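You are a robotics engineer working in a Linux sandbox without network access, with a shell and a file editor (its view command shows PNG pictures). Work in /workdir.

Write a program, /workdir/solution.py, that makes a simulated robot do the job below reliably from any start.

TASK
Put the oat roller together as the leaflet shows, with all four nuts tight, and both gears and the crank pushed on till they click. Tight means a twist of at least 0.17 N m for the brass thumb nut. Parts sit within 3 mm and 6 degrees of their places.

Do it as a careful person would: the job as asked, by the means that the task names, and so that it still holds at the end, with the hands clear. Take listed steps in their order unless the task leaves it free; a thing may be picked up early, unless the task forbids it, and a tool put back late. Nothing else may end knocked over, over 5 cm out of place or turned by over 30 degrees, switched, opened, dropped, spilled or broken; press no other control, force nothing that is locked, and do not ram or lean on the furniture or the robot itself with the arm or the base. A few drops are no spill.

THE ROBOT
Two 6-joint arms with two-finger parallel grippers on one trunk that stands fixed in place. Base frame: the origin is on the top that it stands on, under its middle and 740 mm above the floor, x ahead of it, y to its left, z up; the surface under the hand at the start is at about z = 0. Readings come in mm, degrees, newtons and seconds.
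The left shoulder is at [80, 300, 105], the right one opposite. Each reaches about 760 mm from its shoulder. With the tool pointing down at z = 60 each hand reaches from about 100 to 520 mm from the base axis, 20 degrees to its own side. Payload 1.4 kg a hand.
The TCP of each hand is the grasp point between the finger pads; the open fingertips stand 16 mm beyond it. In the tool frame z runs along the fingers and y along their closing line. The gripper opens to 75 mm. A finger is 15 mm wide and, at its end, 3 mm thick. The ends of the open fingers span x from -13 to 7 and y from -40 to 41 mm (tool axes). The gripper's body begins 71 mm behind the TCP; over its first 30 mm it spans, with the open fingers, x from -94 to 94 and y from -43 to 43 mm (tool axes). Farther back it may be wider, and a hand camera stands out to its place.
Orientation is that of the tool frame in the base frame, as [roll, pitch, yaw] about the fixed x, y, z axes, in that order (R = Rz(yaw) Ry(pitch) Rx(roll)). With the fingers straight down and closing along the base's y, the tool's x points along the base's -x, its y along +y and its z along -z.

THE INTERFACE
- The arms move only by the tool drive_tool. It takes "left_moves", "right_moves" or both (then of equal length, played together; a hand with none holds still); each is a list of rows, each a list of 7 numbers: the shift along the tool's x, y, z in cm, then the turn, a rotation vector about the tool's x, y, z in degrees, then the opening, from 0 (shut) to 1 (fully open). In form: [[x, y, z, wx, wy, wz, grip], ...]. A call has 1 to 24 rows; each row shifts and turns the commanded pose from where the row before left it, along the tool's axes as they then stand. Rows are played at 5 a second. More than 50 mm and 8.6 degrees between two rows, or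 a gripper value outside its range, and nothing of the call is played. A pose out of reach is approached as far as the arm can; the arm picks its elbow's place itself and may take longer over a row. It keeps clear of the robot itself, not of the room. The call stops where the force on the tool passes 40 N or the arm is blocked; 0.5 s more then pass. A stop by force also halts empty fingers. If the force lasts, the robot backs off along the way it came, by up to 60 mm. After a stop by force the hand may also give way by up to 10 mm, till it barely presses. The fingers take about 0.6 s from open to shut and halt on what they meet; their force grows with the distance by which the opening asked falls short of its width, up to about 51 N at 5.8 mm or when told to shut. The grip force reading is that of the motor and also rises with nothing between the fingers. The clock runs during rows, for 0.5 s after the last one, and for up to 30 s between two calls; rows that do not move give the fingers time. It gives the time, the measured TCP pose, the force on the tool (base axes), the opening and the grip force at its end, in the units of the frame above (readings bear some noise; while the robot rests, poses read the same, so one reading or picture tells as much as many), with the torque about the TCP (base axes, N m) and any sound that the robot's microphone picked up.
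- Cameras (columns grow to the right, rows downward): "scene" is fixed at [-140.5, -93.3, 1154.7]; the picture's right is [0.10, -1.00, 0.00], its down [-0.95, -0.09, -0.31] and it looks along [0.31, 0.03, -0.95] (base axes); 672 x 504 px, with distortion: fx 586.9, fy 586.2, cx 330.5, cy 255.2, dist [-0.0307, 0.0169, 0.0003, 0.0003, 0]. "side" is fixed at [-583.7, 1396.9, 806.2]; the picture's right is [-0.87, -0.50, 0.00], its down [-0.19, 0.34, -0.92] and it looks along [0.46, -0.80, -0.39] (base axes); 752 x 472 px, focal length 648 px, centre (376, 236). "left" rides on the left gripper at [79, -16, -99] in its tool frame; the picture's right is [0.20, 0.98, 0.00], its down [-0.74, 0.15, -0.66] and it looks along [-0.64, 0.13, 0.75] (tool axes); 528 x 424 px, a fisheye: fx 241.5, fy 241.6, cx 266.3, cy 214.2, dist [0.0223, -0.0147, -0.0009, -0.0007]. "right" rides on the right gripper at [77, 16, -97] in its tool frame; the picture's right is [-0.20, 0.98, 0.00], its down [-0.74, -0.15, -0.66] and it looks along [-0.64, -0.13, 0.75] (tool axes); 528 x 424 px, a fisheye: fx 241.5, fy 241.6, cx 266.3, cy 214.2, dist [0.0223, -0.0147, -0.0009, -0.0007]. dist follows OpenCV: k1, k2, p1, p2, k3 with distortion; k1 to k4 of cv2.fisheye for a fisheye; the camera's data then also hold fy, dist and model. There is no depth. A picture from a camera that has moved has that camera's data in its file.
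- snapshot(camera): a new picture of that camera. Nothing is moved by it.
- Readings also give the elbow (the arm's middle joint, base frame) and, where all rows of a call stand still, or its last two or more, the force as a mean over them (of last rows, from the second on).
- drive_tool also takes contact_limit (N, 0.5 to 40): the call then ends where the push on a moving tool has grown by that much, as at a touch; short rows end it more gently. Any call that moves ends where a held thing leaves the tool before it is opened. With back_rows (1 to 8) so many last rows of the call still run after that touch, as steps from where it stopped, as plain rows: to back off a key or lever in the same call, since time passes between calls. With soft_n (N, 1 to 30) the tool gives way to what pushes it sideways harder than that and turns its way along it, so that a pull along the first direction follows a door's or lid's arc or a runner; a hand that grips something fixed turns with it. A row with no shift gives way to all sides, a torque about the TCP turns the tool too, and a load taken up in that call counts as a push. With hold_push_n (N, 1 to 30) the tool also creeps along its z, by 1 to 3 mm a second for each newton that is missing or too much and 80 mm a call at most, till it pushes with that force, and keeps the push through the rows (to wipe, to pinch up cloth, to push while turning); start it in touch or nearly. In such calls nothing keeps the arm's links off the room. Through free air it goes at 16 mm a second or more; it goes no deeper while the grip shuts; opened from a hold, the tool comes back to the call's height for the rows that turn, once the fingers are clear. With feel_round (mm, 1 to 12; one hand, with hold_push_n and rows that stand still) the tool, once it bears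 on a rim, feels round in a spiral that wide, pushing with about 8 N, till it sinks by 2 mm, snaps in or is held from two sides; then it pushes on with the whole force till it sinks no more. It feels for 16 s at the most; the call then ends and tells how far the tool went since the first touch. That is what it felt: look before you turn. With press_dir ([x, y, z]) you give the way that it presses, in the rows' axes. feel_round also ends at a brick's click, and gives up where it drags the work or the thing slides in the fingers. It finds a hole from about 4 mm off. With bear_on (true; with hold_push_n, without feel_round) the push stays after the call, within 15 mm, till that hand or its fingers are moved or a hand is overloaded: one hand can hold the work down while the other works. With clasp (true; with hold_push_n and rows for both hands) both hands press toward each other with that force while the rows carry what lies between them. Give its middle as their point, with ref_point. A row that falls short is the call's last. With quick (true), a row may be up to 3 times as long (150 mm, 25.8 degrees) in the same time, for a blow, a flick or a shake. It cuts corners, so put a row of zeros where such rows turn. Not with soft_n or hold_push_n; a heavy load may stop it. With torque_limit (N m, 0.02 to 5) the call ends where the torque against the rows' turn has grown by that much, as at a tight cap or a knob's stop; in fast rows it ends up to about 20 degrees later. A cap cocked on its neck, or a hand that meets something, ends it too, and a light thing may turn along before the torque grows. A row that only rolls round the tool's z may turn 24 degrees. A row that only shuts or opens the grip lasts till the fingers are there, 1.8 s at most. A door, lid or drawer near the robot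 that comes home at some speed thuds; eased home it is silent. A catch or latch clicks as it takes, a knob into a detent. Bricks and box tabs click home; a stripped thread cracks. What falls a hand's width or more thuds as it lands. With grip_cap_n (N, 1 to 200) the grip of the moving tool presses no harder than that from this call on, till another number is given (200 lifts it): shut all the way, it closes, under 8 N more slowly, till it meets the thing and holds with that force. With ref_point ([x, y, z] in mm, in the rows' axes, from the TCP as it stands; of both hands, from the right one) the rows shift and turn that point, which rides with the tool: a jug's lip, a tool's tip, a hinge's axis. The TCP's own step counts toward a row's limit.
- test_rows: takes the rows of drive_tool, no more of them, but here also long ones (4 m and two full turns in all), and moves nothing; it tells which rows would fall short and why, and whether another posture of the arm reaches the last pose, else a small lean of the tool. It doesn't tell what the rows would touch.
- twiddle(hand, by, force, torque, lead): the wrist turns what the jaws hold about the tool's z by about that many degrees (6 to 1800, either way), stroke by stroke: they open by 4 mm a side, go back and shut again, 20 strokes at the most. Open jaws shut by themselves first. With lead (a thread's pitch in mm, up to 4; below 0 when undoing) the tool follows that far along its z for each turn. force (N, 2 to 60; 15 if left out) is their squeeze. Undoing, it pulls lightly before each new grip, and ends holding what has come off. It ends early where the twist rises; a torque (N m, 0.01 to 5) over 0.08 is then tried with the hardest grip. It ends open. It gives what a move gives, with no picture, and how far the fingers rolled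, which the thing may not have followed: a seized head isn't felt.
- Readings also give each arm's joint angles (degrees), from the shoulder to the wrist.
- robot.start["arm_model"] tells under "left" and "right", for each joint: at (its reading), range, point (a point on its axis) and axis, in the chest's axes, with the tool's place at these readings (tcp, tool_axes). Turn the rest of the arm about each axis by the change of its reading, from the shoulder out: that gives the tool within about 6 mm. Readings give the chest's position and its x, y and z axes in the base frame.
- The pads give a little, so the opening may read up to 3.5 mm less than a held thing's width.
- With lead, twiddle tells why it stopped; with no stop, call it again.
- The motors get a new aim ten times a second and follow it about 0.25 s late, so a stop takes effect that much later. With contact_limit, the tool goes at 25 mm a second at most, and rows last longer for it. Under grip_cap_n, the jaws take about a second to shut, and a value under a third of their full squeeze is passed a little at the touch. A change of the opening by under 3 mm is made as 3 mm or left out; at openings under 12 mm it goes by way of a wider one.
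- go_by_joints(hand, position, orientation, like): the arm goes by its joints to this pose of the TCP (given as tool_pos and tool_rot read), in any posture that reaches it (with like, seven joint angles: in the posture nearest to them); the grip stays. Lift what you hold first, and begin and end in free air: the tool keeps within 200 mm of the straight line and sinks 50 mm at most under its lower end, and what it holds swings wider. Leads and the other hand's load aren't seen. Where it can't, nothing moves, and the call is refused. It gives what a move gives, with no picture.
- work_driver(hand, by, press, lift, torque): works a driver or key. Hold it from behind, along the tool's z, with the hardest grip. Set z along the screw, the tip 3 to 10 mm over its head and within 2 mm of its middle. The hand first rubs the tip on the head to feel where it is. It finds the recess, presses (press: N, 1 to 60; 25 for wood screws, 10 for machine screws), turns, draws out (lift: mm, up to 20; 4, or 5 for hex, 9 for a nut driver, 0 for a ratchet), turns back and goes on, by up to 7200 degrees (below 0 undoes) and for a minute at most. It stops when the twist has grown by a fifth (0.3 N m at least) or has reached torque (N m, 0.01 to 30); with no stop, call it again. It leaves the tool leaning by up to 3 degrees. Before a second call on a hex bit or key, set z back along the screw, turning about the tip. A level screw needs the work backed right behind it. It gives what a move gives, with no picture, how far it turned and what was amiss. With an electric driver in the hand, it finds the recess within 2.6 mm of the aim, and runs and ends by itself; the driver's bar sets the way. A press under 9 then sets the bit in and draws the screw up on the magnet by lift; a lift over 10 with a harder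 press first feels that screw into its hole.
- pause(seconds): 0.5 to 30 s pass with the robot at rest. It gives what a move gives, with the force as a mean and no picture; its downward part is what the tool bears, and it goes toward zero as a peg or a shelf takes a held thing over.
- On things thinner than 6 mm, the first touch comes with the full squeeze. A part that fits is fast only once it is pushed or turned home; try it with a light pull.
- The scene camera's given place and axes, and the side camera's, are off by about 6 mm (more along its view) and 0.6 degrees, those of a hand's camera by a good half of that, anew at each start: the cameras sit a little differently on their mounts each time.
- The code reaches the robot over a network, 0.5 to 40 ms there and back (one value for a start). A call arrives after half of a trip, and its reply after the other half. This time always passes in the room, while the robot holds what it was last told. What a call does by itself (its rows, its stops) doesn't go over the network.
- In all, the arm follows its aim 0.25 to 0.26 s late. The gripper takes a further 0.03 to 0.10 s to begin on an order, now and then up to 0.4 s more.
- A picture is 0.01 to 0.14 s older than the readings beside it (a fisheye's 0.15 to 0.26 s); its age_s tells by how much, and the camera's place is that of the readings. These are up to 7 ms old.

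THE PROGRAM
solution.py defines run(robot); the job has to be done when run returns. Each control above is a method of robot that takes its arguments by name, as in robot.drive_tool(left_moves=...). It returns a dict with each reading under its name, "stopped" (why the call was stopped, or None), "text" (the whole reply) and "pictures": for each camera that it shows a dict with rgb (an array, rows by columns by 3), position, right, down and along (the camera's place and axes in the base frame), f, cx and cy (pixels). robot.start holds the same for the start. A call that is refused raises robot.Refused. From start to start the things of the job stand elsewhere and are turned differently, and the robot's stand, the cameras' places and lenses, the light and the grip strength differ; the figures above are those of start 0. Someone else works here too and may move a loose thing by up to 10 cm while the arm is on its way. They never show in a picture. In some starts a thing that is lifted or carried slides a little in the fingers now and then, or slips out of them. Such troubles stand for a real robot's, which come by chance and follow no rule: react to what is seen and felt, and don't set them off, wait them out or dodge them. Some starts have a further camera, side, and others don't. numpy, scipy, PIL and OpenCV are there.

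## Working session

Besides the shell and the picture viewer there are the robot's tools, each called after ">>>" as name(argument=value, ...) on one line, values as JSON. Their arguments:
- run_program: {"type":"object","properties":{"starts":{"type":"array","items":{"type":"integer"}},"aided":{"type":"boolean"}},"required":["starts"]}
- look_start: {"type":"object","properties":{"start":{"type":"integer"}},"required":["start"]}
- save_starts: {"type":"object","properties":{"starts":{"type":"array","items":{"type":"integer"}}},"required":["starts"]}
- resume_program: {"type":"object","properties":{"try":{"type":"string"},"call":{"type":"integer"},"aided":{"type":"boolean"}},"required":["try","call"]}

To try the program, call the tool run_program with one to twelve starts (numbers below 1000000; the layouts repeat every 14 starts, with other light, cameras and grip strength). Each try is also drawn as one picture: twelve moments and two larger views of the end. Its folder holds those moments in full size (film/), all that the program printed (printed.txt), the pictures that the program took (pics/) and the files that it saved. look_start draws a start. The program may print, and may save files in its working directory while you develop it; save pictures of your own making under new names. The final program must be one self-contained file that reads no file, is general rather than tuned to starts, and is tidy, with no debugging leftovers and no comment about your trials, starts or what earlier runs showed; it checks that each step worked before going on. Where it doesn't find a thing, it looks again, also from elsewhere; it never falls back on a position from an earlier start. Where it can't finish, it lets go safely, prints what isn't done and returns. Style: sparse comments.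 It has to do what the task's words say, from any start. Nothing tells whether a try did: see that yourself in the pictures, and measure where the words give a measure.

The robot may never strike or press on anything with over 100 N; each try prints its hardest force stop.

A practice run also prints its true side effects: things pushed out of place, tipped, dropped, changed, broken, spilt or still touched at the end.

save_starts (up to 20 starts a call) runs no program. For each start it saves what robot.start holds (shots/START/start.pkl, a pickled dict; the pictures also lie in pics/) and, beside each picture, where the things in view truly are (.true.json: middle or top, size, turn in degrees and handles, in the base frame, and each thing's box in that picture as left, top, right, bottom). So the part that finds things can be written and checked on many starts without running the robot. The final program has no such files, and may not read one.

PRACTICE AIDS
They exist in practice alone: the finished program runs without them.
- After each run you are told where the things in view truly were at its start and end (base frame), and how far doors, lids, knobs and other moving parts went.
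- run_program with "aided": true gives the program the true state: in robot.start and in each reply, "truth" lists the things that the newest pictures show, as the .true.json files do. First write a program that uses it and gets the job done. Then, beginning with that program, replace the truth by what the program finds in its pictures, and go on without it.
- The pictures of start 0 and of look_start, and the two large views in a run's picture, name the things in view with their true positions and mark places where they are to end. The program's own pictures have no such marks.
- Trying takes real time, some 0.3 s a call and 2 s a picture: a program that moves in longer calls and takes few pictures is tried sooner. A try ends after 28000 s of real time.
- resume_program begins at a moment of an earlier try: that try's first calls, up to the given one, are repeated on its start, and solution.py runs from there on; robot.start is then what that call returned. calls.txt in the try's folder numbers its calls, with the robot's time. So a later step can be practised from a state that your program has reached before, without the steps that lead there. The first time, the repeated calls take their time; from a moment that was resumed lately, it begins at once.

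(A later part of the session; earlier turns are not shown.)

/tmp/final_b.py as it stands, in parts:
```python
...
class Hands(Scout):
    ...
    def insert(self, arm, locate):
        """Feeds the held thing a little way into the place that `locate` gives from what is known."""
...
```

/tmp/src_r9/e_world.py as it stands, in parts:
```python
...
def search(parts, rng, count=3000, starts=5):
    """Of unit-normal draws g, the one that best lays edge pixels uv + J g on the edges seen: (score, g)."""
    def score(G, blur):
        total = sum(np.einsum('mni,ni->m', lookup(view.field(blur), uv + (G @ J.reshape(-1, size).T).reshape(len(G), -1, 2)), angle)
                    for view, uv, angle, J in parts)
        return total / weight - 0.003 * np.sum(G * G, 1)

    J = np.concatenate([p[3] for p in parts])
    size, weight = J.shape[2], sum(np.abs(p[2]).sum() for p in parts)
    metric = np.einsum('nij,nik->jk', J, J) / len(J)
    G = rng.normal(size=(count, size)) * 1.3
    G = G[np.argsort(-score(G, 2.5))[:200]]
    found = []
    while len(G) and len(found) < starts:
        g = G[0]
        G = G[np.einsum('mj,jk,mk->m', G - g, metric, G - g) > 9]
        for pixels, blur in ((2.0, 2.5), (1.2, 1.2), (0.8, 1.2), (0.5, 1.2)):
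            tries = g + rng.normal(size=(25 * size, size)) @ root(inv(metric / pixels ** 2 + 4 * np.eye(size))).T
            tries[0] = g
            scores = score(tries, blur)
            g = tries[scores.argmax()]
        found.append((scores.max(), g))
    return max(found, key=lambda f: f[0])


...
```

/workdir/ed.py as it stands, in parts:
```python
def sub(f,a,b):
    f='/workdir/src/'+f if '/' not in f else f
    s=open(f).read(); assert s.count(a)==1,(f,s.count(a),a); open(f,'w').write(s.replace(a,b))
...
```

>>> run_program(starts=[168,171,174,177,180,169])

```text
start 168: the program ran to its end; ended at 1688 s after 856 calls; force stops 0; side effects: none; picture: runs/038_start168/film.png
truly, at the start (base frame, mm): oat roller base middle [205.0, -101.0, 62.0], turned 3.0 degrees; side frame middle [300.0, 202.0, 41.0], turned -70.0 degrees; bearing bar middle [394.0, 218.0, 11.0], turned -4.0 degrees; side frame middle [124.0, 23.0, 41.0], turned 73.0 degrees; bearing bar middle [230.0, 408.0, 11.0], turned -134.0 degrees; fluted roller middle [275.0, -310.0, 26.0], turned -169.0 degrees; black roller middle [333.0, -292.0, 26.0], turned -169.0 degrees; oat hopper middle [429.0, -135.0, 38.0], turned 166.0 degrees; hopper lid middle [290.0, -485.0, 17.0], turned -42.0 degrees; flake box middle [473.0, 33.0, 20.0], turned -166.0 degrees; brass gear middle [190.0, -245.0, 6.0], turned 75.0 degrees; white gear middle [477.0, -321.0, 6.0], turned 146.0 degrees; roller crank middle [127.0, -444.0, 11.0], turned 2.0 degrees; brass thumb nut middle [343.0, 98.0, 8.0], turned 111.0 degrees; brass thumb nut middle [253.0, 102.0, 8.0], turned 91.0 degrees; brass thumb nut middle [256.0, 324.0, 8.0], turned 29.0 degrees
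truly, at the end (base frame, mm): oat roller base middle [351.0, -67.0, 62.0], turned -161.0 degrees; side frame middle [308.0, -81.0, 61.0], turned -161.0 degrees; bearing bar middle [315.0, -79.0, 112.0], turned 19.0 degrees; side frame middle [394.0, -53.0, 61.0], turned 19.0 degrees; bearing bar middle [388.0, -54.0, 112.0], turned -160.0 degrees; fluted roller middle [334.0, -56.0, 96.0], turned 108.0 degrees; black roller middle [351.0, -84.0, 96.0], turned 109.0 degrees; oat hopper middle [352.0, -66.0, 150.0], turned -161.0 degrees; hopper lid middle [352.0, -66.0, 198.0], turned 19.0 degrees; flake box middle [349.0, -59.0, 40.0], turned -161.0 degrees; brass gear middle [295.0, -69.0, 96.0], turned 108.0 degrees; white gear middle [305.0, -99.0, 96.0], turned -71.0 degrees; roller crank middle [259.0, -81.0, 69.0], turned -70.0 degrees; brass thumb nut middle [301.0, -40.0, 119.0], turned 105.0 degrees; brass thumb nut middle [402.0, -94.0, 119.0], turned 55.0 degrees; brass thumb nut middle [374.0, -15.0, 119.0], turned 13.0 degrees
Trying again: the base is not where it was
Trying again: the bar is not where it was
The oat roller is put together.

start 171: the program ran to its end; ended at 1818 s after 970 calls; force stops 0; side effects: none; picture: runs/038_start171/film.png
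truly, at the start (base frame, mm): oat roller base middle [371.0, -335.0, 62.0], turned 164.0 degrees; side frame middle [186.0, -350.0, 41.0], turned 126.0 degrees; bearing bar middle [456.0, 66.0, 11.0], turned 79.0 degrees; side frame middle [130.0, -116.0, 41.0], turned -37.0 degrees; bearing bar middle [298.0, -109.0, 11.0], turned -16.0 degrees; fluted roller middle [251.0, -536.0, 26.0], turned 168.0 degrees; black roller middle [311.0, -542.0, 26.0], turned 168.0 degrees; oat hopper middle [421.0, -506.0, 38.0], turned 13.0 degrees; hopper lid middle [600.0, -564.0, 17.0], turned -8.0 degrees; flake box middle [440.0, -118.0, 20.0], turned 157.0 degrees; brass gear middle [102.0, -506.0, 6.0], turned 124.0 degrees; white gear middle [424.0, -619.0, 6.0], turned -175.0 degrees; roller crank middle [338.0, -805.0, 11.0], turned -13.0 degrees; brass thumb nut middle [330.0, 28.0, 8.0], turned 180.0 degrees; brass thumb nut middle [151.0, -253.0, 8.0], turned -53.0 degrees; brass thumb nut middle [337.0, 144.0, 8.0], turned -15.0 degrees
truly, at the end (base frame, mm): oat roller base middle [389.0, -26.0, 62.0], turned -165.0 degrees; side frame middle [345.0, -37.0, 61.0], turned -165.0 degrees; bearing bar middle [352.0, -35.0, 112.0], turned 15.0 degrees; side frame middle [432.0, -13.0, 61.0], turned 15.0 degrees; bearing bar middle [427.0, -16.0, 112.0], turned 14.0 degrees; fluted roller middle [372.0, -13.0, 96.0], turned 105.0 degrees; black roller middle [387.0, -42.0, 96.0], turned 105.0 degrees; oat hopper middle [389.0, -25.0, 150.0], turned 14.0 degrees; hopper lid middle [388.0, -24.0, 198.0], turned 14.0 degrees; flake box middle [386.0, -18.0, 40.0], turned -165.0 degrees; brass gear middle [332.0, -24.0, 96.0], turned -75.0 degrees; white gear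 middle [340.0, -54.0, 96.0], turned -75.0 degrees; roller crank middle [296.0, -36.0, 69.0], turned -75.0 degrees; brass thumb nut middle [415.0, 25.0, 119.0], turned -132.0 degrees; brass thumb nut middle [437.0, -56.0, 119.0], turned 1.0 degrees; brass thumb nut middle [340.0, 5.0, 119.0], turned -101.0 degrees
The oat roller is put together.

start 174: the program ran to its end; ended at 1888 s after 1017 calls; force stops 0; side effects: none; picture: runs/038_start174/film.png
truly, at the start (base frame, mm): oat roller base middle [347.0, -382.0, 62.0], turned 145.0 degrees; side frame middle [396.0, -151.0, 41.0], turned 142.0 degrees; bearing bar middle [50.0, -97.0, 11.0], turned 106.0 degrees; side frame middle [134.0, 136.0, 41.0], turned 122.0 degrees; bearing bar middle [281.0, -95.0, 11.0], turned 38.0 degrees; fluted roller middle [459.0, -535.0, 26.0], turned -152.0 degrees; black roller middle [509.0, -501.0, 26.0], turned -152.0 degrees; oat hopper middle [466.0, -270.0, 38.0], turned -63.0 degrees; hopper lid middle [815.0, -265.0, 17.0], turned -179.0 degrees; flake box middle [370.0, 47.0, 20.0], turned -168.0 degrees; brass gear middle [557.0, -342.0, 6.0], turned 120.0 degrees; white gear middle [695.0, -644.0, 6.0], turned -35.0 degrees; roller crank middle [642.0, -552.0, 11.0], turned 40.0 degrees; brass thumb nut middle [130.0, -52.0, 8.0], turned 90.0 degrees; brass thumb nut middle [287.0, -238.0, 8.0], turned -80.0 degrees; brass thumb nut middle [231.0, 122.0, 8.0], turned 95.0 degrees
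truly, at the end (base frame, mm): oat roller base middle [385.0, -52.0, 62.0], turned -162.0 degrees; side frame middle [342.0, -66.0, 61.0], turned -162.0 degrees; bearing bar middle [349.0, -65.0, 112.0], turned 18.0 degrees; side frame middle [427.0, -38.0, 61.0], turned 18.0 degrees; bearing bar middle [421.0, -40.0, 112.0], turned -162.0 degrees; fluted roller middle [367.0, -41.0, 96.0], turned 108.0 degrees; black roller middle [384.0, -69.0, 96.0], turned 108.0 degrees; oat hopper middle [385.0, -52.0, 150.0], turned -161.0 degrees; hopper lid middle [385.0, -53.0, 198.0], turned -161.0 degrees; flake box middle [382.0, -45.0, 40.0], turned -162.0 degrees; brass gear middle [329.0, -54.0, 96.0], turned 108.0 degrees; white gear middle [338.0, -84.0, 96.0], turned -72.0 degrees; roller crank middle [292.0, -66.0, 69.0], turned 105.0 degrees; brass thumb nut middle [435.0, -80.0, 119.0], turned -3.0 degrees; brass thumb nut middle [361.0, -104.0, 119.0], turned -59.0 degrees; brass thumb nut middle [335.0, -25.0, 119.0], turned 147.0 degrees
The oat roller is put together.

start 177: the program ran to its end; ended at 2296 s after 1294 calls; force stops 1, the hardest at 42 N; side effects: none; picture: runs/038_start177/film.png
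truly, at the start (base frame, mm): oat roller base middle [326.0, -174.0, 62.0], turned 47.0 degrees; side frame middle [182.0, -135.0, 41.0], turned 143.0 degrees; bearing bar middle [111.0, 118.0, 11.0], turned 112.0 degrees; side frame middle [152.0, 21.0, 41.0], turned 99.0 degrees; bearing bar middle [-33.0, 142.0, 11.0], turned 92.0 degrees; fluted roller middle [496.0, -417.0, 26.0], turned -102.0 degrees; black roller middle [501.0, -357.0, 26.0], turned -102.0 degrees; oat hopper middle [586.0, -119.0, 38.0], turned 56.0 degrees; hopper lid middle [696.0, -259.0, 17.0], turned -120.0 degrees; flake box middle [470.0, -24.0, 20.0], turned 129.0 degrees; brass gear middle [399.0, -307.0, 6.0], turned 88.0 degrees; white gear middle [511.0, -211.0, 6.0], turned 2.0 degrees; roller crank middle [720.0, -446.0, 11.0], turned 10.0 degrees; brass thumb nut middle [348.0, 155.0, 8.0], turned 108.0 degrees; brass thumb nut middle [261.0, 263.0, 8.0], turned 36.0 degrees; brass thumb nut middle [348.0, 57.0, 8.0], turned -180.0 degrees
truly, at the end (base frame, mm): oat roller base middle [385.0, -70.0, 62.0], turned -153.0 degrees; side frame middle [345.0, -90.0, 61.0], turned -153.0 degrees; bearing bar middle [351.0, -88.0, 112.0], turned 27.0 degrees; side frame middle [426.0, -48.0, 61.0], turned 27.0 degrees; bearing bar middle [420.0, -52.0, 112.0], turned -151.0 degrees; fluted roller middle [366.0, -61.0, 96.0], turned 117.0 degrees; black roller middle [387.0, -86.0, 96.0], turned 117.0 degrees; oat hopper middle [385.0, -69.0, 150.0], turned 28.0 degrees; hopper lid middle [386.0, -70.0, 198.0], turned -152.0 degrees; flake box middle [381.0, -63.0, 40.0], turned -153.0 degrees; brass gear middle [330.0, -80.0, 96.0], turned -63.0 degrees; white gear middle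 [345.0, -108.0, 96.0], turned 117.0 degrees; roller crank middle [297.0, -98.0, 69.0], turned -62.0 degrees; brass thumb nut middle [439.0, -89.0, 119.0], turned 75.0 degrees; brass thumb nut middle [400.0, -15.0, 119.0], turned -22.0 degrees; brass thumb nut middle [331.0, -50.0, 119.0], turned 134.0 degrees
solution.py:724: RuntimeWarning: invalid value encountered in divide
  return total / weight - 0.003 * np.sum(G * G, 1)
Trying again: the box is not where it was
Trying again: the fluted roller does not go in
Trying again: the black roller sticks on its way in
Trying again: the black roller sticks on its way in
Trying again: the nut slipped out of the fingers
Trying again: a pose is out of reach
The oat roller is put together.

start 180: the program ran to its end; ended at 1900 s after 989 calls; force stops 0; side effects: none; picture: runs/038_start180/film.png
truly, at the start (base frame, mm): oat roller base middle [338.0, -169.0, 62.0], turned -45.0 degrees; side frame middle [171.0, -228.0, 41.0], turned -54.0 degrees; bearing bar middle [-34.0, 127.0, 11.0], turned 62.0 degrees; side frame middle [223.0, -15.0, 41.0], turned -97.0 degrees; bearing bar middle [315.0, 139.0, 11.0], turned 18.0 degrees; fluted roller middle [493.0, -412.0, 26.0], turned -106.0 degrees; black roller middle [502.0, -352.0, 26.0], turned -106.0 degrees; oat hopper middle [295.0, -383.0, 38.0], turned -138.0 degrees; hopper lid middle [767.0, -161.0, 17.0], turned -80.0 degrees; flake box middle [501.0, -120.0, 20.0], turned 25.0 degrees; brass gear middle [789.0, -500.0, 6.0], turned -153.0 degrees; white gear middle [772.0, -384.0, 6.0], turned 108.0 degrees; roller crank middle [619.0, -583.0, 11.0], turned 52.0 degrees; brass thumb nut middle [129.0, 226.0, 8.0], turned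 -2.0 degrees; brass thumb nut middle [170.0, 116.0, 8.0], turned -143.0 degrees; brass thumb nut middle [421.0, 26.0, 8.0], turned -109.0 degrees
truly, at the end (base frame, mm): oat roller base middle [380.0, -44.0, 62.0], turned -163.0 degrees; side frame middle [422.0, -29.0, 61.0], turned 17.0 degrees; bearing bar middle [416.0, -31.0, 112.0], turned -163.0 degrees; side frame middle [336.0, -56.0, 61.0], turned -163.0 degrees; bearing bar middle [343.0, -56.0, 112.0], turned 17.0 degrees; fluted roller middle [362.0, -32.0, 96.0], turned 107.0 degrees; black roller middle [378.0, -59.0, 96.0], turned 107.0 degrees; oat hopper middle [380.0, -44.0, 150.0], turned -161.0 degrees; hopper lid middle [380.0, -43.0, 198.0], turned 19.0 degrees; flake box middle [377.0, -36.0, 40.0], turned -163.0 degrees; brass gear middle [323.0, -44.0, 96.0], turned -73.0 degrees; white gear middle [332.0, -74.0, 96.0], turned 107.0 degrees; roller crank middle [287.0, -55.0, 69.0], turned 97.0 degrees; brass thumb nut middle [404.0, 8.0, 119.0], turned -74.0 degrees; brass thumb nut middle [429.0, -72.0, 119.0], turned 159.0 degrees; brass thumb nut middle [330.0, -15.0, 119.0], turned 153.0 degrees
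Trying again: the frame slipped out of the fingers
Trying again: the box is not where it was
The oat roller is put together.

start 169: the program ran to its end; ended at 1763 s after 901 calls; force stops 0; side effects: none; picture: runs/038_start169/film.png
truly, at the start (base frame, mm): oat roller base middle [343.0, 227.0, 62.0], turned -125.0 degrees; side frame middle [523.0, 149.0, 41.0], turned -133.0 degrees; bearing bar middle [589.0, 205.0, 11.0], turned 48.0 degrees; side frame middle [653.0, 359.0, 41.0], turned -40.0 degrees; bearing bar middle [304.0, 498.0, 11.0], turned 7.0 degrees; fluted roller middle [112.0, 68.0, 26.0], turned 131.0 degrees; black roller middle [157.0, 27.0, 26.0], turned 131.0 degrees; oat hopper middle [334.0, -85.0, 38.0], turned 122.0 degrees; hopper lid middle [215.0, -257.0, 17.0], turned -114.0 degrees; flake box middle [454.0, 33.0, 20.0], turned 172.0 degrees; brass gear middle [51.0, 91.0, 6.0], turned -161.0 degrees; white gear middle [-56.0, -104.0, 6.0], turned 1.0 degrees; roller crank middle [51.0, -141.0, 11.0], turned -37.0 degrees; brass thumb nut middle [585.0, 423.0, 8.0], turned 36.0 degrees; brass thumb nut middle [681.0, 239.0, 8.0], turned -45.0 degrees; brass thumb nut middle [387.0, 394.0, 8.0], turned 23.0 degrees
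truly, at the end (base frame, mm): oat roller base middle [350.0, 109.0, 62.0], turned -145.0 degrees; side frame middle [313.0, 84.0, 61.0], turned -145.0 degrees; bearing bar middle [381.0, 132.0, 112.0], turned 35.0 degrees; side frame middle [386.0, 136.0, 61.0], turned 35.0 degrees; bearing bar middle [318.0, 88.0, 112.0], turned -145.0 degrees; fluted roller middle [330.0, 115.0, 96.0], turned -55.0 degrees; black roller middle [354.0, 93.0, 96.0], turned 125.0 degrees; oat hopper middle [350.0, 110.0, 150.0], turned 35.0 degrees; hopper lid middle [350.0, 110.0, 198.0], turned 35.0 degrees; flake box middle [346.0, 116.0, 40.0], turned -145.0 degrees; brass gear middle [296.0, 91.0, 96.0], turned 125.0 degrees; white gear middle [315.0, 65.0, 96.0], turned 125.0 degrees; roller crank middle [265.0, 70.0, 69.0], turned 124.0 degrees; brass thumb nut middle [406.0, 97.0, 119.0], turned -36.0 degrees; brass thumb nut middle [358.0, 166.0, 119.0], turned -121.0 degrees; brass thumb nut middle [294.0, 121.0, 119.0], turned -45.0 degrees
Trying again: the bar slipped out of the fingers
Trying again: the right hand does not get to its place
The oat roller is put together.
```

```bash
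cd /workdir; cmp solution.py /tmp/final_b.py && cmp solution.py runs/038_start168/solution.py && echo same; ls runs/038_start168 runs/038_start168/film; python3 - <<'E'
import numpy as np
# end truth: base (x,y,turn), white gear, brass gear, crank, box, hopper, lid
D={168:((351,-67,-161),(305,-99),(295,-69),(259,-81),(349,-59),(352,-66),(352,-66)),
171:((389,-26,-165),(340,-54),(332,-24),(296,-36),(386,-18),(389,-25),(388,-24)),
174:((385,-52,-162),(338,-84),(329,-54),(292,-66),(382,-45),(385,-52),(385,-53)),
177:((385,-70,-153),(345,-108),(330,-80),(297,-98),(381,-63),(385,-69),(386,-70)),
180:((380,-44,-163),(332,-74),(323,-44),(287,-55),(377,-36),(380,-44),(380,-43)),
169:((350,109,-145),(315,65),(296,91),(265,70),(346,116),(350,110),(350,110))}
for n,(b,*P) in D.items():
    a=np.radians(b[2]); R=np.array([[np.cos(a),np.sin(a)],[-np.sin(a),np.cos(a)]])
    print(n,*['%s %s'%(k,np.round(R@(np.array(p)-b[:2]),1)) for k,p in zip(('white','brass','crank','box','hopper','lid'),P)])
E
grep -n "^ROLLER_Y\|ROLLER_Y *[,=]" src/d_parts.py | head -3
```

```text
same
runs/038_start168:
calls.txt
film
film.png
pics
printed.txt
solution.py

runs/038_start168/film:
00_0s.png
01_104s.png
02_185s.png
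03_256s.png
04_411s.png
05_597s.png
06_748s.png
07_979s.png
08_1254s.png
09_1392s.png
10_1534s.png
11_1688s.png
168 white [53.9 15.3] brass [ 53.6 -16.3] crank [ 91.5 -16.7] box [-0.7 -8.2] hopper [-1.3 -0.6] lid [-1.3 -0.6]
171 white [54.6 14.4] brass [ 54.5 -16.7] crank [ 92.4 -14.4] box [ 0.8 -8.5] hopper [-0.3 -1. ] lid [ 0.4 -2.2]
174 white [54.6 15.9] brass [ 53.9 -15.4] crank [ 92.8 -15.4] box [ 0.7 -7.6] hopper [0. 0.] lid [0.3 1. ]
177 white [52.9 15.7] brass [ 53.5 -16.1] crank [ 91.1 -15. ] box [ 0.4 -8.1] hopper [-0.5 -0.9] lid [-0.9  0.5]
180 white [54.7 14.7] brass [ 54.5 -16.7] crank [ 92.2 -16.7] box [ 0.5 -8.5] hopper [0. 0.] lid [-0.3 -1. ]
169 white [53.9 16. ] brass [ 54.6 -16.2] crank [ 92.  -16.8] box [-0.7 -8. ] hopper [-0.6 -0.8] lid [-0.6 -0.8]
7:STUD_X, STUD_Y, ROLLER_Y = 39.0, 42.0, 16.0
```

View /workdir/runs/038_start177/film.png

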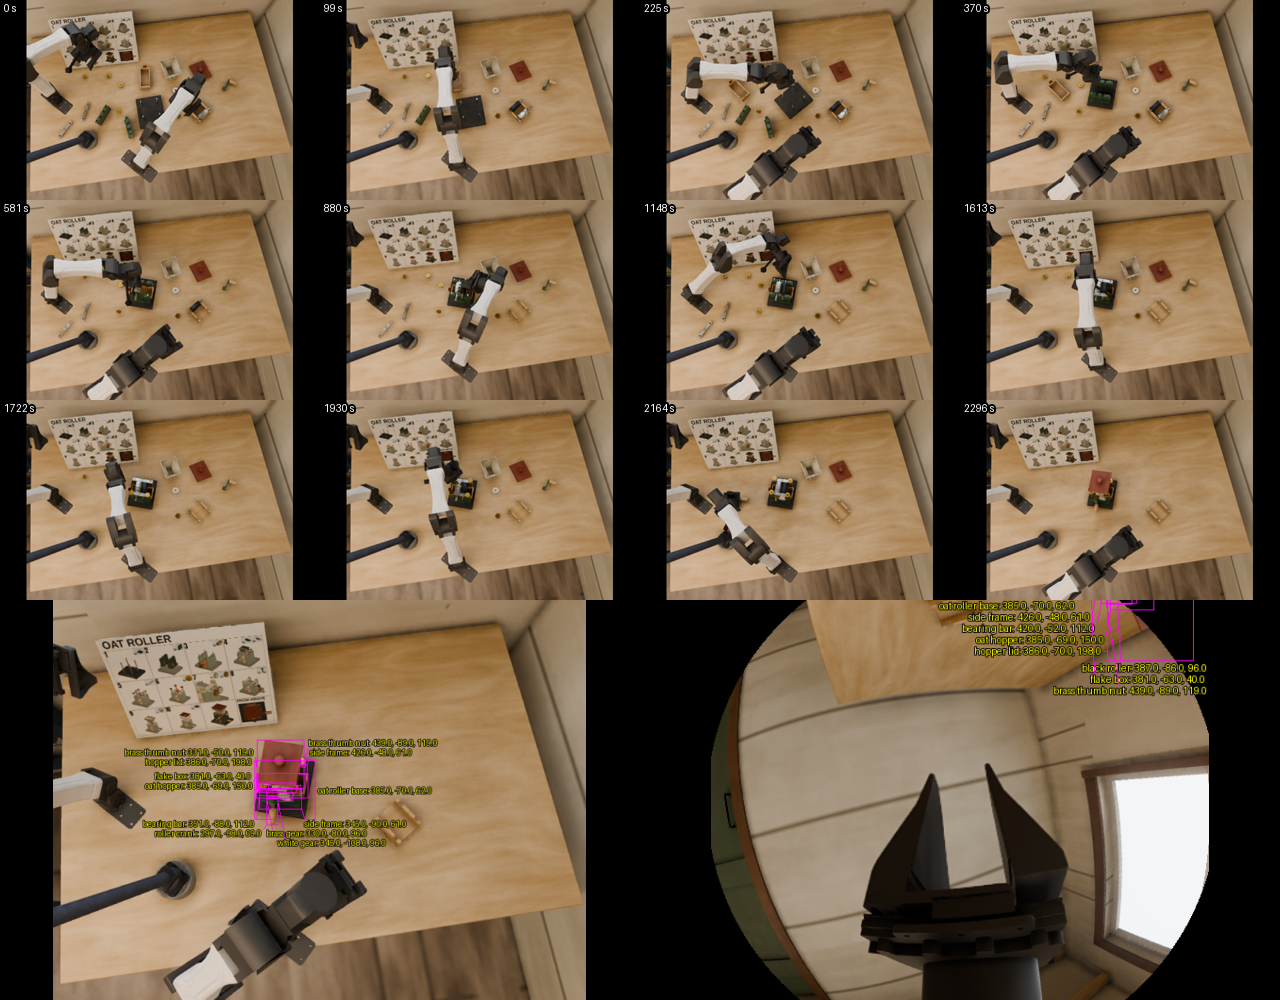

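```bash
cd /workdir; export OMP_NUM_THREADS=1 OPENBLAS_NUM_THREADS=1
python3 - <<'E'
import sys; sys.path.insert(0,'/workdir')
from ed import *
sub('e_world.py',"size, weight = J.shape[2], sum(np.abs(p[2]).sum() for p in parts)","size, weight = J.shape[2], sum(np.abs(p[2]).sum() for p in parts) + 1e-9")
E
sh fin.sh; python3 -c "import solution"; diff /tmp/final_b.py solution.py; cp solution.py /tmp/final_c.py; grep -n "open(\|pickle\|truth\|log(\|#D" solution.py | grep -v "np.log(" | head; grep -n "#" solution.py | grep -v -- "-------" | cut -c1-170 | head -30
```

```text
lines 3286 longest 163 unused: ['run']
undefined: set()
unused local camera_at {'q'}
unused local candidates {'layer'}
write-only attrs {'key'}
727c727
<     size, weight = J.shape[2], sum(np.abs(p[2]).sum() for p in parts)
---
>     size, weight = J.shape[2], sum(np.abs(p[2]).sum() for p in parts) + 1e-9
2243:        """Where the width felt tells that a nut is in truth the brass gear, or the other way round: the part to swap it with."""
459:# Kit frame: origin under the middle of the base, x along the rollers toward the gears, y toward the back stop.
1365:# Brightness, red over green and green over blue (logarithms, against the table), and how busy the picture is there.
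```

>>> run_program(starts=[170,172,173,175,176,178,179,181,185,188])

```text
start 170: the program ran to its end; ended at 1727 s after 899 calls; force stops 0; side effects: none; picture: runs/039_start170/film.png
truly, at the start (base frame, mm): oat roller base middle [230.0, -333.0, 62.0], turned -63.0 degrees; side frame middle [411.0, -301.0, 41.0], turned 164.0 degrees; bearing bar middle [491.0, 61.0, 11.0], turned -33.0 degrees; side frame middle [162.0, -134.0, 41.0], turned 101.0 degrees; bearing bar middle [190.0, -7.0, 11.0], turned -65.0 degrees; fluted roller middle [274.0, -544.0, 26.0], turned 172.0 degrees; black roller middle [334.0, -545.0, 26.0], turned 172.0 degrees; oat hopper middle [528.0, -543.0, 38.0], turned 63.0 degrees; hopper lid middle [464.0, -728.0, 17.0], turned 178.0 degrees; flake box middle [448.0, -84.0, 20.0], turned 50.0 degrees; brass gear middle [54.0, -605.0, 6.0], turned -77.0 degrees; white gear middle [103.0, -523.0, 6.0], turned -141.0 degrees; roller crank middle [206.0, -777.0, 11.0], turned 5.0 degrees; brass thumb nut middle [300.0, -186.0, 8.0], turned -15.0 degrees; brass thumb nut middle [330.0, -20.0, 8.0], turned 141.0 degrees; brass thumb nut middle [157.0, 86.0, 8.0], turned 179.0 degrees
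truly, at the end (base frame, mm): oat roller base middle [364.0, 4.0, 62.0], turned -158.0 degrees; side frame middle [322.0, -13.0, 61.0], turned -158.0 degrees; bearing bar middle [399.0, 19.0, 112.0], turned 23.0 degrees; side frame middle [405.0, 22.0, 61.0], turned 22.0 degrees; bearing bar middle [329.0, -11.0, 112.0], turned -158.0 degrees; fluted roller middle [346.0, 14.0, 96.0], turned 113.0 degrees; black roller middle [364.0, -12.0, 96.0], turned 112.0 degrees; oat hopper middle [364.0, 4.0, 150.0], turned -157.0 degrees; hopper lid middle [364.0, 4.0, 198.0], turned -157.0 degrees; flake box middle [361.0, 12.0, 40.0], turned -158.0 degrees; brass gear middle [308.0, -2.0, 96.0], turned 112.0 degrees; white gear middle [319.0, -30.0, 96.0], turned 112.0 degrees; roller crank middle [273.0, -17.0, 69.0], turned -66.0 degrees; brass thumb nut middle [416.0, -20.0, 119.0], turned 7.0 degrees; brass thumb nut middle [312.0, 28.0, 119.0], turned 111.0 degrees; brass thumb nut middle [343.0, -50.0, 119.0], turned 107.0 degrees
Trying again: the base is not where it was
Trying again: the fluted roller slipped out of the fingers
Trying again: the crank slipped out of the fingers
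The oat roller is put together.

start 172: the program ran to its end; ended at 1875 s after 1038 calls; force stops 0; side effects: none; picture: runs/039_start172/film.png
truly, at the start (base frame, mm): oat roller base middle [277.0, -183.0, 62.0], turned 179.0 degrees; side frame middle [112.0, -100.0, 41.0], turned 9.0 degrees; bearing bar middle [287.0, 168.0, 11.0], turned -1.0 degrees; side frame middle [475.0, 261.0, 41.0], turned 5.0 degrees; bearing bar middle [337.0, 17.0, 11.0], turned -103.0 degrees; fluted roller middle [233.0, -394.0, 26.0], turned -180.0 degrees; black roller middle [293.0, -386.0, 26.0], turned -180.0 degrees; oat hopper middle [517.0, -214.0, 38.0], turned 57.0 degrees; hopper lid middle [502.0, -442.0, 17.0], turned 65.0 degrees; flake box middle [463.0, -86.0, 20.0], turned -94.0 degrees; brass gear middle [249.0, -666.0, 6.0], turned -7.0 degrees; white gear middle [368.0, -297.0, 6.0], turned 129.0 degrees; roller crank middle [170.0, -580.0, 11.0], turned -16.0 degrees; brass thumb nut middle [201.0, 253.0, 8.0], turned -12.0 degrees; brass thumb nut middle [540.0, 17.0, 8.0], turned 107.0 degrees; brass thumb nut middle [312.0, 274.0, 8.0], turned -173.0 degrees
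truly, at the end (base frame, mm): oat roller base middle [342.0, -12.0, 62.0], turned -147.0 degrees; side frame middle [380.0, 13.0, 61.0], turned 33.0 degrees; bearing bar middle [375.0, 8.0, 112.0], turned 32.0 degrees; side frame middle [304.0, -36.0, 61.0], turned -147.0 degrees; bearing bar middle [310.0, -32.0, 112.0], turned -147.0 degrees; fluted roller middle [323.0, -5.0, 96.0], turned 123.0 degrees; black roller middle [346.0, -28.0, 96.0], turned 122.0 degrees; oat hopper middle [343.0, -12.0, 150.0], turned 32.0 degrees; hopper lid middle [342.0, -12.0, 198.0], turned -148.0 degrees; flake box middle [338.0, -4.0, 40.0], turned -148.0 degrees; brass gear middle [288.0, -28.0, 96.0], turned -57.0 degrees; white gear middle [305.0, -54.0, 96.0], turned 122.0 degrees; roller crank middle [256.0, -48.0, 69.0], turned 121.0 degrees; brass thumb nut middle [398.0, -26.0, 119.0], turned -109.0 degrees; brass thumb nut middle [287.0, 3.0, 119.0], turned 79.0 degrees; brass thumb nut middle [352.0, 45.0, 119.0], turned 106.0 degrees
Trying again: the crank slipped out of the fingers
Trying again: the lid does not sit right
Trying again: the lid slipped out of the fingers
The oat roller is put together.

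start 173: the program ran to its end; ended at 1431 s after 757 calls; force stops 0; side effects: none; picture: runs/039_start173/film.png
truly, at the start (base frame, mm): oat roller base middle [322.0, -45.0, 62.0], turned -84.0 degrees; side frame middle [128.0, -88.0, 41.0], turned -92.0 degrees; bearing bar middle [193.0, 460.0, 11.0], turned 100.0 degrees; side frame middle [495.0, 232.0, 41.0], turned -171.0 degrees; bearing bar middle [375.0, 371.0, 11.0], turned 146.0 degrees; fluted roller middle [283.0, -274.0, 26.0], turned -146.0 degrees; black roller middle [329.0, -235.0, 26.0], turned -146.0 degrees; oat hopper middle [513.0, -103.0, 38.0], turned 162.0 degrees; hopper lid middle [477.0, -357.0, 17.0], turned -170.0 degrees; flake box middle [328.0, 190.0, 20.0], turned -1.0 degrees; brass gear middle [95.0, -161.0, 6.0], turned 26.0 degrees; white gear middle [309.0, -497.0, 6.0], turned 122.0 degrees; roller crank middle [173.0, -416.0, 11.0], turned 16.0 degrees; brass thumb nut middle [254.0, 171.0, 8.0], turned -136.0 degrees; brass thumb nut middle [129.0, 36.0, 8.0], turned 114.0 degrees; brass thumb nut middle [518.0, 418.0, 8.0], turned -179.0 degrees
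truly, at the end (base frame, mm): oat roller base middle [339.0, -6.0, 62.0], turned -154.0 degrees; side frame middle [298.0, -25.0, 61.0], turned -154.0 degrees; bearing bar middle [374.0, 10.0, 112.0], turned 25.0 degrees; side frame middle [379.0, 14.0, 61.0], turned 26.0 degrees; bearing bar middle [304.0, -22.0, 112.0], turned 26.0 degrees; fluted roller middle [320.0, 3.0, 96.0], turned 115.0 degrees; black roller middle [340.0, -23.0, 96.0], turned 116.0 degrees; oat hopper middle [339.0, -6.0, 150.0], turned -156.0 degrees; hopper lid middle [340.0, -6.0, 198.0], turned -156.0 degrees; flake box middle [336.0, 2.0, 40.0], turned -154.0 degrees; brass gear middle [283.0, -15.0, 96.0], turned -65.0 degrees; white gear middle [297.0, -43.0, 96.0], turned 116.0 degrees; roller crank middle [249.0, -31.0, 69.0], turned -52.0 degrees; brass thumb nut middle [392.0, -27.0, 119.0], turned -165.0 degrees; brass thumb nut middle [322.0, -61.0, 119.0], turned 58.0 degrees; brass thumb nut middle [356.0, 48.0, 119.0], turned 92.0 degrees
Trying again: the right hand does not get to its place
Trying again: the brass gear cannot be put in place as it is held
The oat roller is put together.

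start 175: the program ran to its end; ended at 5454 s after 1832 calls; force stops 0; side effects: none; picture: runs/039_start175/film.png
truly, at the start (base frame, mm): oat roller base middle [703.0, -115.0, 62.0], turned 42.0 degrees; side frame middle [320.0, -213.0, 41.0], turned -88.0 degrees; bearing bar middle [345.0, 214.0, 11.0], turned -18.0 degrees; side frame middle [148.0, 1.0, 41.0], turned -143.0 degrees; bearing bar middle [-65.0, 127.0, 11.0], turned 33.0 degrees; fluted roller middle [557.0, -321.0, 26.0], turned -112.0 degrees; black roller middle [573.0, -262.0, 26.0], turned -112.0 degrees; oat hopper middle [424.0, -101.0, 38.0], turned 121.0 degrees; hopper lid middle [693.0, -438.0, 17.0], turned -46.0 degrees; flake box middle [449.0, 107.0, 20.0], turned -144.0 degrees; brass gear middle [456.0, -215.0, 6.0], turned -83.0 degrees; white gear middle [357.0, -358.0, 6.0], turned -174.0 degrees; roller crank middle [573.0, -528.0, 11.0], turned 38.0 degrees; brass thumb nut middle [114.0, -108.0, 8.0], turned 134.0 degrees; brass thumb nut middle [235.0, -122.0, 8.0], turned 141.0 degrees; brass thumb nut middle [323.0, -55.0, 8.0], turned 141.0 degrees
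truly, at the end (base frame, mm): oat roller base middle [703.0, -115.0, 62.0], turned 42.0 degrees; side frame middle [320.0, -213.0, 41.0], turned -88.0 degrees; bearing bar middle [345.0, 214.0, 11.0], turned -18.0 degrees; side frame middle [148.0, 1.0, 41.0], turned -143.0 degrees; bearing bar middle [-65.0, 127.0, 11.0], turned 33.0 degrees; fluted roller middle [557.0, -321.0, 26.0], turned -112.0 degrees; black roller middle [573.0, -262.0, 26.0], turned -112.0 degrees; oat hopper middle [401.0, -359.0, 37.0], turned 37.0 degrees; hopper lid middle [693.0, -438.0, 17.0], turned -46.0 degrees; flake box middle [449.0, 107.0, 20.0], turned -144.0 degrees; brass gear middle [456.0, -215.0, 6.0], turned -83.0 degrees; white gear middle [350.0, -355.0, 6.0], turned -177.0 degrees; roller crank middle [573.0, -528.0, 11.0], turned 38.0 degrees; brass thumb nut middle [114.0, -108.0, 8.0], turned 134.0 degrees; brass thumb nut middle [235.0, -122.0, 8.0], turned 141.0 degrees; brass thumb nut middle [323.0, -55.0, 8.0], turned 141.0 degrees
Trying again: the hopper slipped out of the fingers
Trying again: not found: hopper
Trying again: not found: hopper
Trying again: not found: hopper
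Trying again: not found: hopper
Trying again: not found: hopper
Trying again: not found: hopper
Trying again: not found: hopper
Trying again: not found: hopper
Trying again: not found: hopper
Trying again: not found: hopper
Trying again: not found: hopper
Trying again: not found: hopper
Trying again: not found: hopper
Trying again: not found: hopper
Trying again: not found: hopper
Trying again: not found: hopper
Trying again: not found: hopper
Trying again: not found: hopper
Trying again: not found: hopper
Trying again: not found: hopper
Trying again: not found: hopper
Trying again: not found: hopper
Trying again: not found: hopper
Trying again: not found: hopper
Trying again: not found: hopper
Trying again: not found: hopper
Trying again: not found: hopper
Trying again: not found: hopper
Trying again: not found: hopper
Trying again: not found: hopper
Trying again: not found: hopper
Trying again: not found: hopper
Trying again: not found: hopper
Trying again: not found: hopper
Trying again: not found: hopper
Trying again: not found: hopper
Trying again: not found: hopper
Trying again: not found: hopper
Trying again: not found: hopper
Trying again: not found: hopper
Trying again: not found: hopper
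Trying again: not found: hopper
Trying again: not found: hopper
Trying again: not found: hopper
Trying again: not found: hopper
Stopped: not found: hopper
Not done: a frame is not fitted; a frame is not fitted; a box is not fitted; a fluted roller is not fitted; a black roller is not fitted; a bar is not fitted; a bar is not fitted; a nut is not fitted; a nut is not fitted; a nut is not fitted; a nut is not fitted; a white gear is not fitted; a brass gear is not fitted; a crank is not fitted; a hopper is not fitted; a lid is not fitted

start 176: the program ran to its end; ended at 1885 s after 976 calls; force stops 0; side effects: none; picture: runs/039_start176/film.png
truly, at the start (base frame, mm): oat roller base middle [239.0, -421.0, 62.0], turned 168.0 degrees; side frame middle [372.0, -182.0, 41.0], turned -29.0 degrees; bearing bar middle [163.0, 77.0, 11.0], turned -17.0 degrees; side frame middle [149.0, -104.0, 41.0], turned -29.0 degrees; bearing bar middle [92.0, -44.0, 11.0], turned -20.0 degrees; fluted roller middle [408.0, -536.0, 26.0], turned -155.0 degrees; black roller middle [459.0, -504.0, 26.0], turned -155.0 degrees; oat hopper middle [543.0, -381.0, 38.0], turned -31.0 degrees; hopper lid middle [664.0, -296.0, 17.0], turned -108.0 degrees; flake box middle [292.0, -3.0, 20.0], turned 162.0 degrees; brass gear middle [776.0, -459.0, 6.0], turned -163.0 degrees; white gear middle [721.0, -414.0, 6.0], turned 162.0 degrees; roller crank middle [693.0, -569.0, 11.0], turned 33.0 degrees; brass thumb nut middle [189.0, -164.0, 8.0], turned 86.0 degrees; brass thumb nut middle [53.0, 60.0, 8.0], turned 52.0 degrees; brass thumb nut middle [303.0, -122.0, 8.0], turned 143.0 degrees
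truly, at the end (base frame, mm): oat roller base middle [347.0, -64.0, 62.0], turned -146.0 degrees; side frame middle [309.0, -88.0, 61.0], turned -146.0 degrees; bearing bar middle [378.0, -41.0, 112.0], turned 34.0 degrees; side frame middle [384.0, -38.0, 61.0], turned 34.0 degrees; bearing bar middle [315.0, -85.0, 112.0], turned -146.0 degrees; fluted roller middle [327.0, -58.0, 96.0], turned 124.0 degrees; black roller middle [350.0, -79.0, 96.0], turned 124.0 degrees; oat hopper middle [347.0, -63.0, 150.0], turned 35.0 degrees; hopper lid middle [347.0, -63.0, 198.0], turned -146.0 degrees; flake box middle [342.0, -57.0, 40.0], turned -146.0 degrees; brass gear middle [293.0, -80.0, 96.0], turned 124.0 degrees; white gear middle [310.0, -106.0, 96.0], turned -56.0 degrees; roller crank middle [261.0, -102.0, 69.0], turned -54.0 degrees; brass thumb nut middle [356.0, -7.0, 119.0], turned 107.0 degrees; brass thumb nut middle [402.0, -77.0, 119.0], turned 125.0 degrees; brass thumb nut middle [291.0, -51.0, 119.0], turned 95.0 degrees
The oat roller is put together.

start 178: the program ran to its end; ended at 1844 s after 995 calls; force stops 1, the hardest at 42 N; side effects: none; picture: runs/039_start178/film.png
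truly, at the start (base frame, mm): oat roller base middle [481.0, -222.0, 62.0], turned -42.0 degrees; side frame middle [162.0, -246.0, 41.0], turned 44.0 degrees; bearing bar middle [347.0, -368.0, 11.0], turned -92.0 degrees; side frame middle [169.0, 202.0, 41.0], turned 89.0 degrees; bearing bar middle [328.0, 71.0, 11.0], turned -56.0 degrees; fluted roller middle [607.0, -400.0, 26.0], turned -114.0 degrees; black roller middle [625.0, -342.0, 26.0], turned -114.0 degrees; oat hopper middle [566.0, -74.0, 38.0], turned -57.0 degrees; hopper lid middle [824.0, -309.0, 17.0], turned -35.0 degrees; flake box middle [395.0, -34.0, 20.0], turned 43.0 degrees; brass gear middle [501.0, -407.0, 6.0], turned 44.0 degrees; white gear middle [377.0, -534.0, 6.0], turned -149.0 degrees; roller crank middle [676.0, -565.0, 11.0], turned 46.0 degrees; brass thumb nut middle [227.0, -47.0, 8.0], turned -180.0 degrees; brass thumb nut middle [477.0, 42.0, 8.0], turned -54.0 degrees; brass thumb nut middle [302.0, -296.0, 8.0], turned 174.0 degrees
truly, at the end (base frame, mm): oat roller base middle [368.0, -60.0, 62.0], turned -159.0 degrees; side frame middle [325.0, -76.0, 61.0], turned -159.0 degrees; bearing bar middle [403.0, -46.0, 112.0], turned 21.0 degrees; side frame middle [410.0, -44.0, 61.0], turned 21.0 degrees; bearing bar middle [332.0, -74.0, 112.0], turned -159.0 degrees; fluted roller middle [350.0, -50.0, 96.0], turned 111.0 degrees; black roller middle [368.0, -77.0, 96.0], turned 111.0 degrees; oat hopper middle [368.0, -60.0, 150.0], turned -159.0 degrees; hopper lid middle [369.0, -60.0, 198.0], turned 21.0 degrees; flake box middle [364.0, -53.0, 40.0], turned -159.0 degrees; brass gear middle [312.0, -65.0, 96.0], turned -69.0 degrees; white gear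 middle [323.0, -95.0, 96.0], turned -69.0 degrees; roller crank middle [276.0, -78.0, 69.0], turned 110.0 degrees; brass thumb nut middle [347.0, -114.0, 119.0], turned 137.0 degrees; brass thumb nut middle [389.0, -7.0, 119.0], turned -97.0 degrees; brass thumb nut middle [316.0, -35.0, 119.0], turned -153.0 degrees
Trying again: the left arm was stopped on its way: stopped in row 9 (left hand): the force on the tool passed its limit at 42 N (the readings are from after the stop); the commanded pose is now the measured one
Trying again: the box is not where it was
Trying again: a pose is out of reach
Trying again: the crank slipped out of the fingers
The oat roller is put together.

start 179: the program ran to its end; ended at 973 s after 464 calls; force stops 0; side effects: none; picture: runs/039_start179/film.png
truly, at the start (base frame, mm): oat roller base middle [288.0, -434.0, 62.0], turned -157.0 degrees; side frame middle [160.0, -213.0, 41.0], turned -40.0 degrees; bearing bar middle [139.0, 52.0, 11.0], turned -107.0 degrees; side frame middle [97.0, -120.0, 41.0], turned -113.0 degrees; bearing bar middle [298.0, -128.0, 11.0], turned -89.0 degrees; fluted roller middle [427.0, -568.0, 26.0], turned -162.0 degrees; black roller middle [482.0, -542.0, 26.0], turned -162.0 degrees; oat hopper middle [694.0, -324.0, 38.0], turned -145.0 degrees; hopper lid middle [764.0, -534.0, 17.0], turned 108.0 degrees; flake box middle [453.0, -271.0, 20.0], turned 108.0 degrees; brass gear middle [532.0, -408.0, 6.0], turned 120.0 degrees; white gear middle [701.0, -676.0, 6.0], turned -70.0 degrees; roller crank middle [552.0, -639.0, 11.0], turned 34.0 degrees; brass thumb nut middle [19.0, 120.0, 8.0], turned -29.0 degrees; brass thumb nut middle [399.0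, -20.0, 8.0], turned -35.0 degrees; brass thumb nut middle [292.0, 122.0, 8.0], turned -176.0 degrees
truly, at the end (base frame, mm): oat roller base middle [387.0, -107.0, 62.0], turned -158.0 degrees; side frame middle [428.0, -89.0, 61.0], turned 22.0 degrees; bearing bar middle [351.0, -121.0, 113.0], turned -158.0 degrees; side frame middle [345.0, -124.0, 61.0], turned -158.0 degrees; bearing bar middle [422.0, -93.0, 113.0], turned -158.0 degrees; fluted roller middle [368.0, -96.0, 96.0], turned 112.0 degrees; black roller middle [387.0, -124.0, 96.0], turned 112.0 degrees; oat hopper middle [694.0, -324.0, 38.0], turned -145.0 degrees; hopper lid middle [764.0, -534.0, 17.0], turned 108.0 degrees; flake box middle [383.0, -100.0, 40.0], turned -158.0 degrees; brass gear middle [532.0, -408.0, 6.0], turned 120.0 degrees; white gear middle [701.0, -676.0, 6.0], turned -70.0 degrees; roller crank middle [552.0, -639.0, 11.0], turned 34.0 degrees; brass thumb nut middle [19.0, 120.0, 8.0], turned -29.0 degrees; brass thumb nut middle [198.0, 120.0, 8.0], turned -3.0 degrees; brass thumb nut middle [292.0, 122.0, 8.0], turned -176.0 degrees
Trying again: the box slipped out of the fingers
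Trying again: the box is not where it was
Trying again: the nut slipped out of the fingers
Trying again: no clear way for the left arm
Trying again: the nut cannot be reached
Trying again: the nut cannot be reached
Trying again: the nut cannot be reached
Trying again: the nut cannot be reached
Trying again: the nut cannot be reached
Trying again: the nut cannot be reached
Trying again: the nut cannot be reached
Trying again: the nut cannot be reached
Trying again: the nut cannot be reached
Trying again: the nut cannot be reached
Stopped: the nut cannot be reached
Not done: a nut is not fitted; a nut is not fitted; a nut is not fitted; a nut is not fitted; a white gear is not fitted; a brass gear is not fitted; a crank is not fitted; a hopper is not fitted; a lid is not fitted

start 181: the program ran to its end; ended at 2045 s after 1101 calls; force stops 0; side effects: none; picture: runs/039_start181/film.png
truly, at the start (base frame, mm): oat roller base middle [498.0, -59.0, 62.0], turned 46.0 degrees; side frame middle [263.0, -83.0, 41.0], turned -118.0 degrees; bearing bar middle [269.0, -317.0, 11.0], turned -127.0 degrees; side frame middle [119.0, -17.0, 41.0], turned -48.0 degrees; bearing bar middle [89.0, 105.0, 11.0], turned 144.0 degrees; fluted roller middle [455.0, -325.0, 26.0], turned -118.0 degrees; black roller middle [477.0, -269.0, 26.0], turned -118.0 degrees; oat hopper middle [684.0, -110.0, 38.0], turned 40.0 degrees; hopper lid middle [742.0, -273.0, 17.0], turned 1.0 degrees; flake box middle [389.0, 45.0, 20.0], turned 142.0 degrees; brass gear middle [555.0, -212.0, 6.0], turned 144.0 degrees; white gear middle [323.0, -260.0, 6.0], turned -14.0 degrees; roller crank middle [760.0, -437.0, 11.0], turned 54.0 degrees; brass thumb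 nut middle [166.0, -163.0, 8.0], turned -11.0 degrees; brass thumb nut middle [188.0, 325.0, 8.0], turned 95.0 degrees; brass thumb nut middle [189.0, 65.0, 8.0], turned 16.0 degrees
truly, at the end (base frame, mm): oat roller base middle [359.0, 55.0, 62.0], turned -153.0 degrees; side frame middle [318.0, 35.0, 61.0], turned -153.0 degrees; bearing bar middle [393.0, 72.0, 112.0], turned -153.0 degrees; side frame middle [399.0, 76.0, 61.0], turned 27.0 degrees; bearing bar middle [325.0, 38.0, 112.0], turned 27.0 degrees; fluted roller middle [340.0, 64.0, 96.0], turned 117.0 degrees; black roller middle [360.0, 38.0, 96.0], turned 117.0 degrees; oat hopper middle [359.0, 55.0, 150.0], turned 26.0 degrees; hopper lid middle [360.0, 55.0, 198.0], turned 26.0 degrees; flake box middle [356.0, 63.0, 40.0], turned -153.0 degrees; brass gear middle [303.0, 45.0, 96.0], turned -63.0 degrees; white gear middle [317.0, 17.0, 96.0], turned 117.0 degrees; roller crank middle [269.0, 30.0, 69.0], turned 117.0 degrees; brass thumb nut middle [375.0, 110.0, 119.0], turned 16.0 degrees; brass thumb nut middle [412.0, 35.0, 119.0], turned -136.0 degrees; brass thumb nut middle [343.0, 0.0, 119.0], turned -3.0 degrees
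Trying again: the bar does not sit right
Trying again: the hopper does not go in
The oat roller is put together.

start 185: the program ran to its end; ended at 1788 s after 946 calls; force stops 0; side effects: none; picture: runs/039_start185/film.png
truly, at the start (base frame, mm): oat roller base middle [371.0, -335.0, 62.0], turned 164.0 degrees; side frame middle [186.0, -350.0, 41.0], turned 126.0 degrees; bearing bar middle [456.0, 66.0, 11.0], turned 79.0 degrees; side frame middle [130.0, -116.0, 41.0], turned -37.0 degrees; bearing bar middle [298.0, -109.0, 11.0], turned -16.0 degrees; fluted roller middle [251.0, -536.0, 26.0], turned 168.0 degrees; black roller middle [311.0, -542.0, 26.0], turned 168.0 degrees; oat hopper middle [421.0, -506.0, 38.0], turned 13.0 degrees; hopper lid middle [600.0, -564.0, 17.0], turned -8.0 degrees; flake box middle [440.0, -118.0, 20.0], turned 157.0 degrees; brass gear middle [102.0, -506.0, 6.0], turned 124.0 degrees; white gear middle [424.0, -619.0, 6.0], turned -175.0 degrees; roller crank middle [338.0, -805.0, 11.0], turned -13.0 degrees; brass thumb nut middle [330.0, 28.0, 8.0], turned 180.0 degrees; brass thumb nut middle [151.0, -253.0, 8.0], turned -53.0 degrees; brass thumb nut middle [337.0, 144.0, 8.0], turned -15.0 degrees
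truly, at the end (base frame, mm): oat roller base middle [383.0, -74.0, 62.0], turned -171.0 degrees; side frame middle [339.0, -81.0, 61.0], turned -171.0 degrees; bearing bar middle [422.0, -68.0, 112.0], turned 8.0 degrees; side frame middle [428.0, -67.0, 61.0], turned 9.0 degrees; bearing bar middle [346.0, -81.0, 112.0], turned 9.0 degrees; fluted roller middle [368.0, -60.0, 96.0], turned 99.0 degrees; black roller middle [380.0, -90.0, 96.0], turned 99.0 degrees; oat hopper middle [384.0, -74.0, 150.0], turned 10.0 degrees; hopper lid middle [385.0, -74.0, 198.0], turned 10.0 degrees; flake box middle [382.0, -67.0, 40.0], turned -171.0 degrees; brass gear middle [327.0, -67.0, 96.0], turned 99.0 degrees; white gear middle [332.0, -97.0, 96.0], turned -81.0 degrees; roller crank middle [290.0, -73.0, 69.0], turned -80.0 degrees; brass thumb nut middle [428.0, -110.0, 119.0], turned 129.0 degrees; brass thumb nut middle [415.0, -27.0, 119.0], turned 9.0 degrees; brass thumb nut middle [338.0, -39.0, 119.0], turned -49.0 degrees
Trying again: the brass gear slipped out of the fingers
Trying again: the brass gear slipped out of the fingers
Trying again: the right hand does not get to its place
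Trying again: the brass gear is not where it was
The oat roller is put together.

start 188: the program ran to its end; ended at 1983 s after 1067 calls; force stops 0; side effects: none; picture: runs/039_start188/film.png
truly, at the start (base frame, mm): oat roller base middle [347.0, -382.0, 62.0], turned 145.0 degrees; side frame middle [396.0, -151.0, 41.0], turned 142.0 degrees; bearing bar middle [50.0, -97.0, 11.0], turned 106.0 degrees; side frame middle [134.0, 136.0, 41.0], turned 122.0 degrees; bearing bar middle [281.0, -95.0, 11.0], turned 38.0 degrees; fluted roller middle [459.0, -535.0, 26.0], turned -152.0 degrees; black roller middle [509.0, -501.0, 26.0], turned -152.0 degrees; oat hopper middle [466.0, -270.0, 38.0], turned -63.0 degrees; hopper lid middle [815.0, -265.0, 17.0], turned -179.0 degrees; flake box middle [370.0, 47.0, 20.0], turned -168.0 degrees; brass gear middle [557.0, -342.0, 6.0], turned 120.0 degrees; white gear middle [695.0, -644.0, 6.0], turned -35.0 degrees; roller crank middle [642.0, -552.0, 11.0], turned 40.0 degrees; brass thumb nut middle [130.0, -52.0, 8.0], turned 90.0 degrees; brass thumb nut middle [287.0, -238.0, 8.0], turned -80.0 degrees; brass thumb nut middle [231.0, 122.0, 8.0], turned 95.0 degrees
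truly, at the end (base frame, mm): oat roller base middle [363.0, -36.0, 62.0], turned -159.0 degrees; side frame middle [321.0, -52.0, 61.0], turned -159.0 degrees; bearing bar middle [328.0, -51.0, 112.0], turned 21.0 degrees; side frame middle [405.0, -19.0, 61.0], turned 21.0 degrees; bearing bar middle [398.0, -21.0, 112.0], turned -159.0 degrees; fluted roller middle [345.0, -25.0, 96.0], turned 111.0 degrees; black roller middle [363.0, -53.0, 96.0], turned 111.0 degrees; oat hopper middle [363.0, -36.0, 150.0], turned 22.0 degrees; hopper lid middle [364.0, -37.0, 198.0], turned -158.0 degrees; flake box middle [359.0, -29.0, 40.0], turned -159.0 degrees; brass gear middle [306.0, -40.0, 96.0], turned 111.0 degrees; white gear middle [318.0, -70.0, 96.0], turned -69.0 degrees; roller crank middle [271.0, -55.0, 69.0], turned -68.0 degrees; brass thumb nut middle [415.0, -61.0, 119.0], turned -32.0 degrees; brass thumb nut middle [342.0, -89.0, 119.0], turned -61.0 degrees; brass thumb nut middle [384.0, 17.0, 119.0], turned 139.0 degrees
Trying again: the base is not where it was
The oat roller is put together.
```

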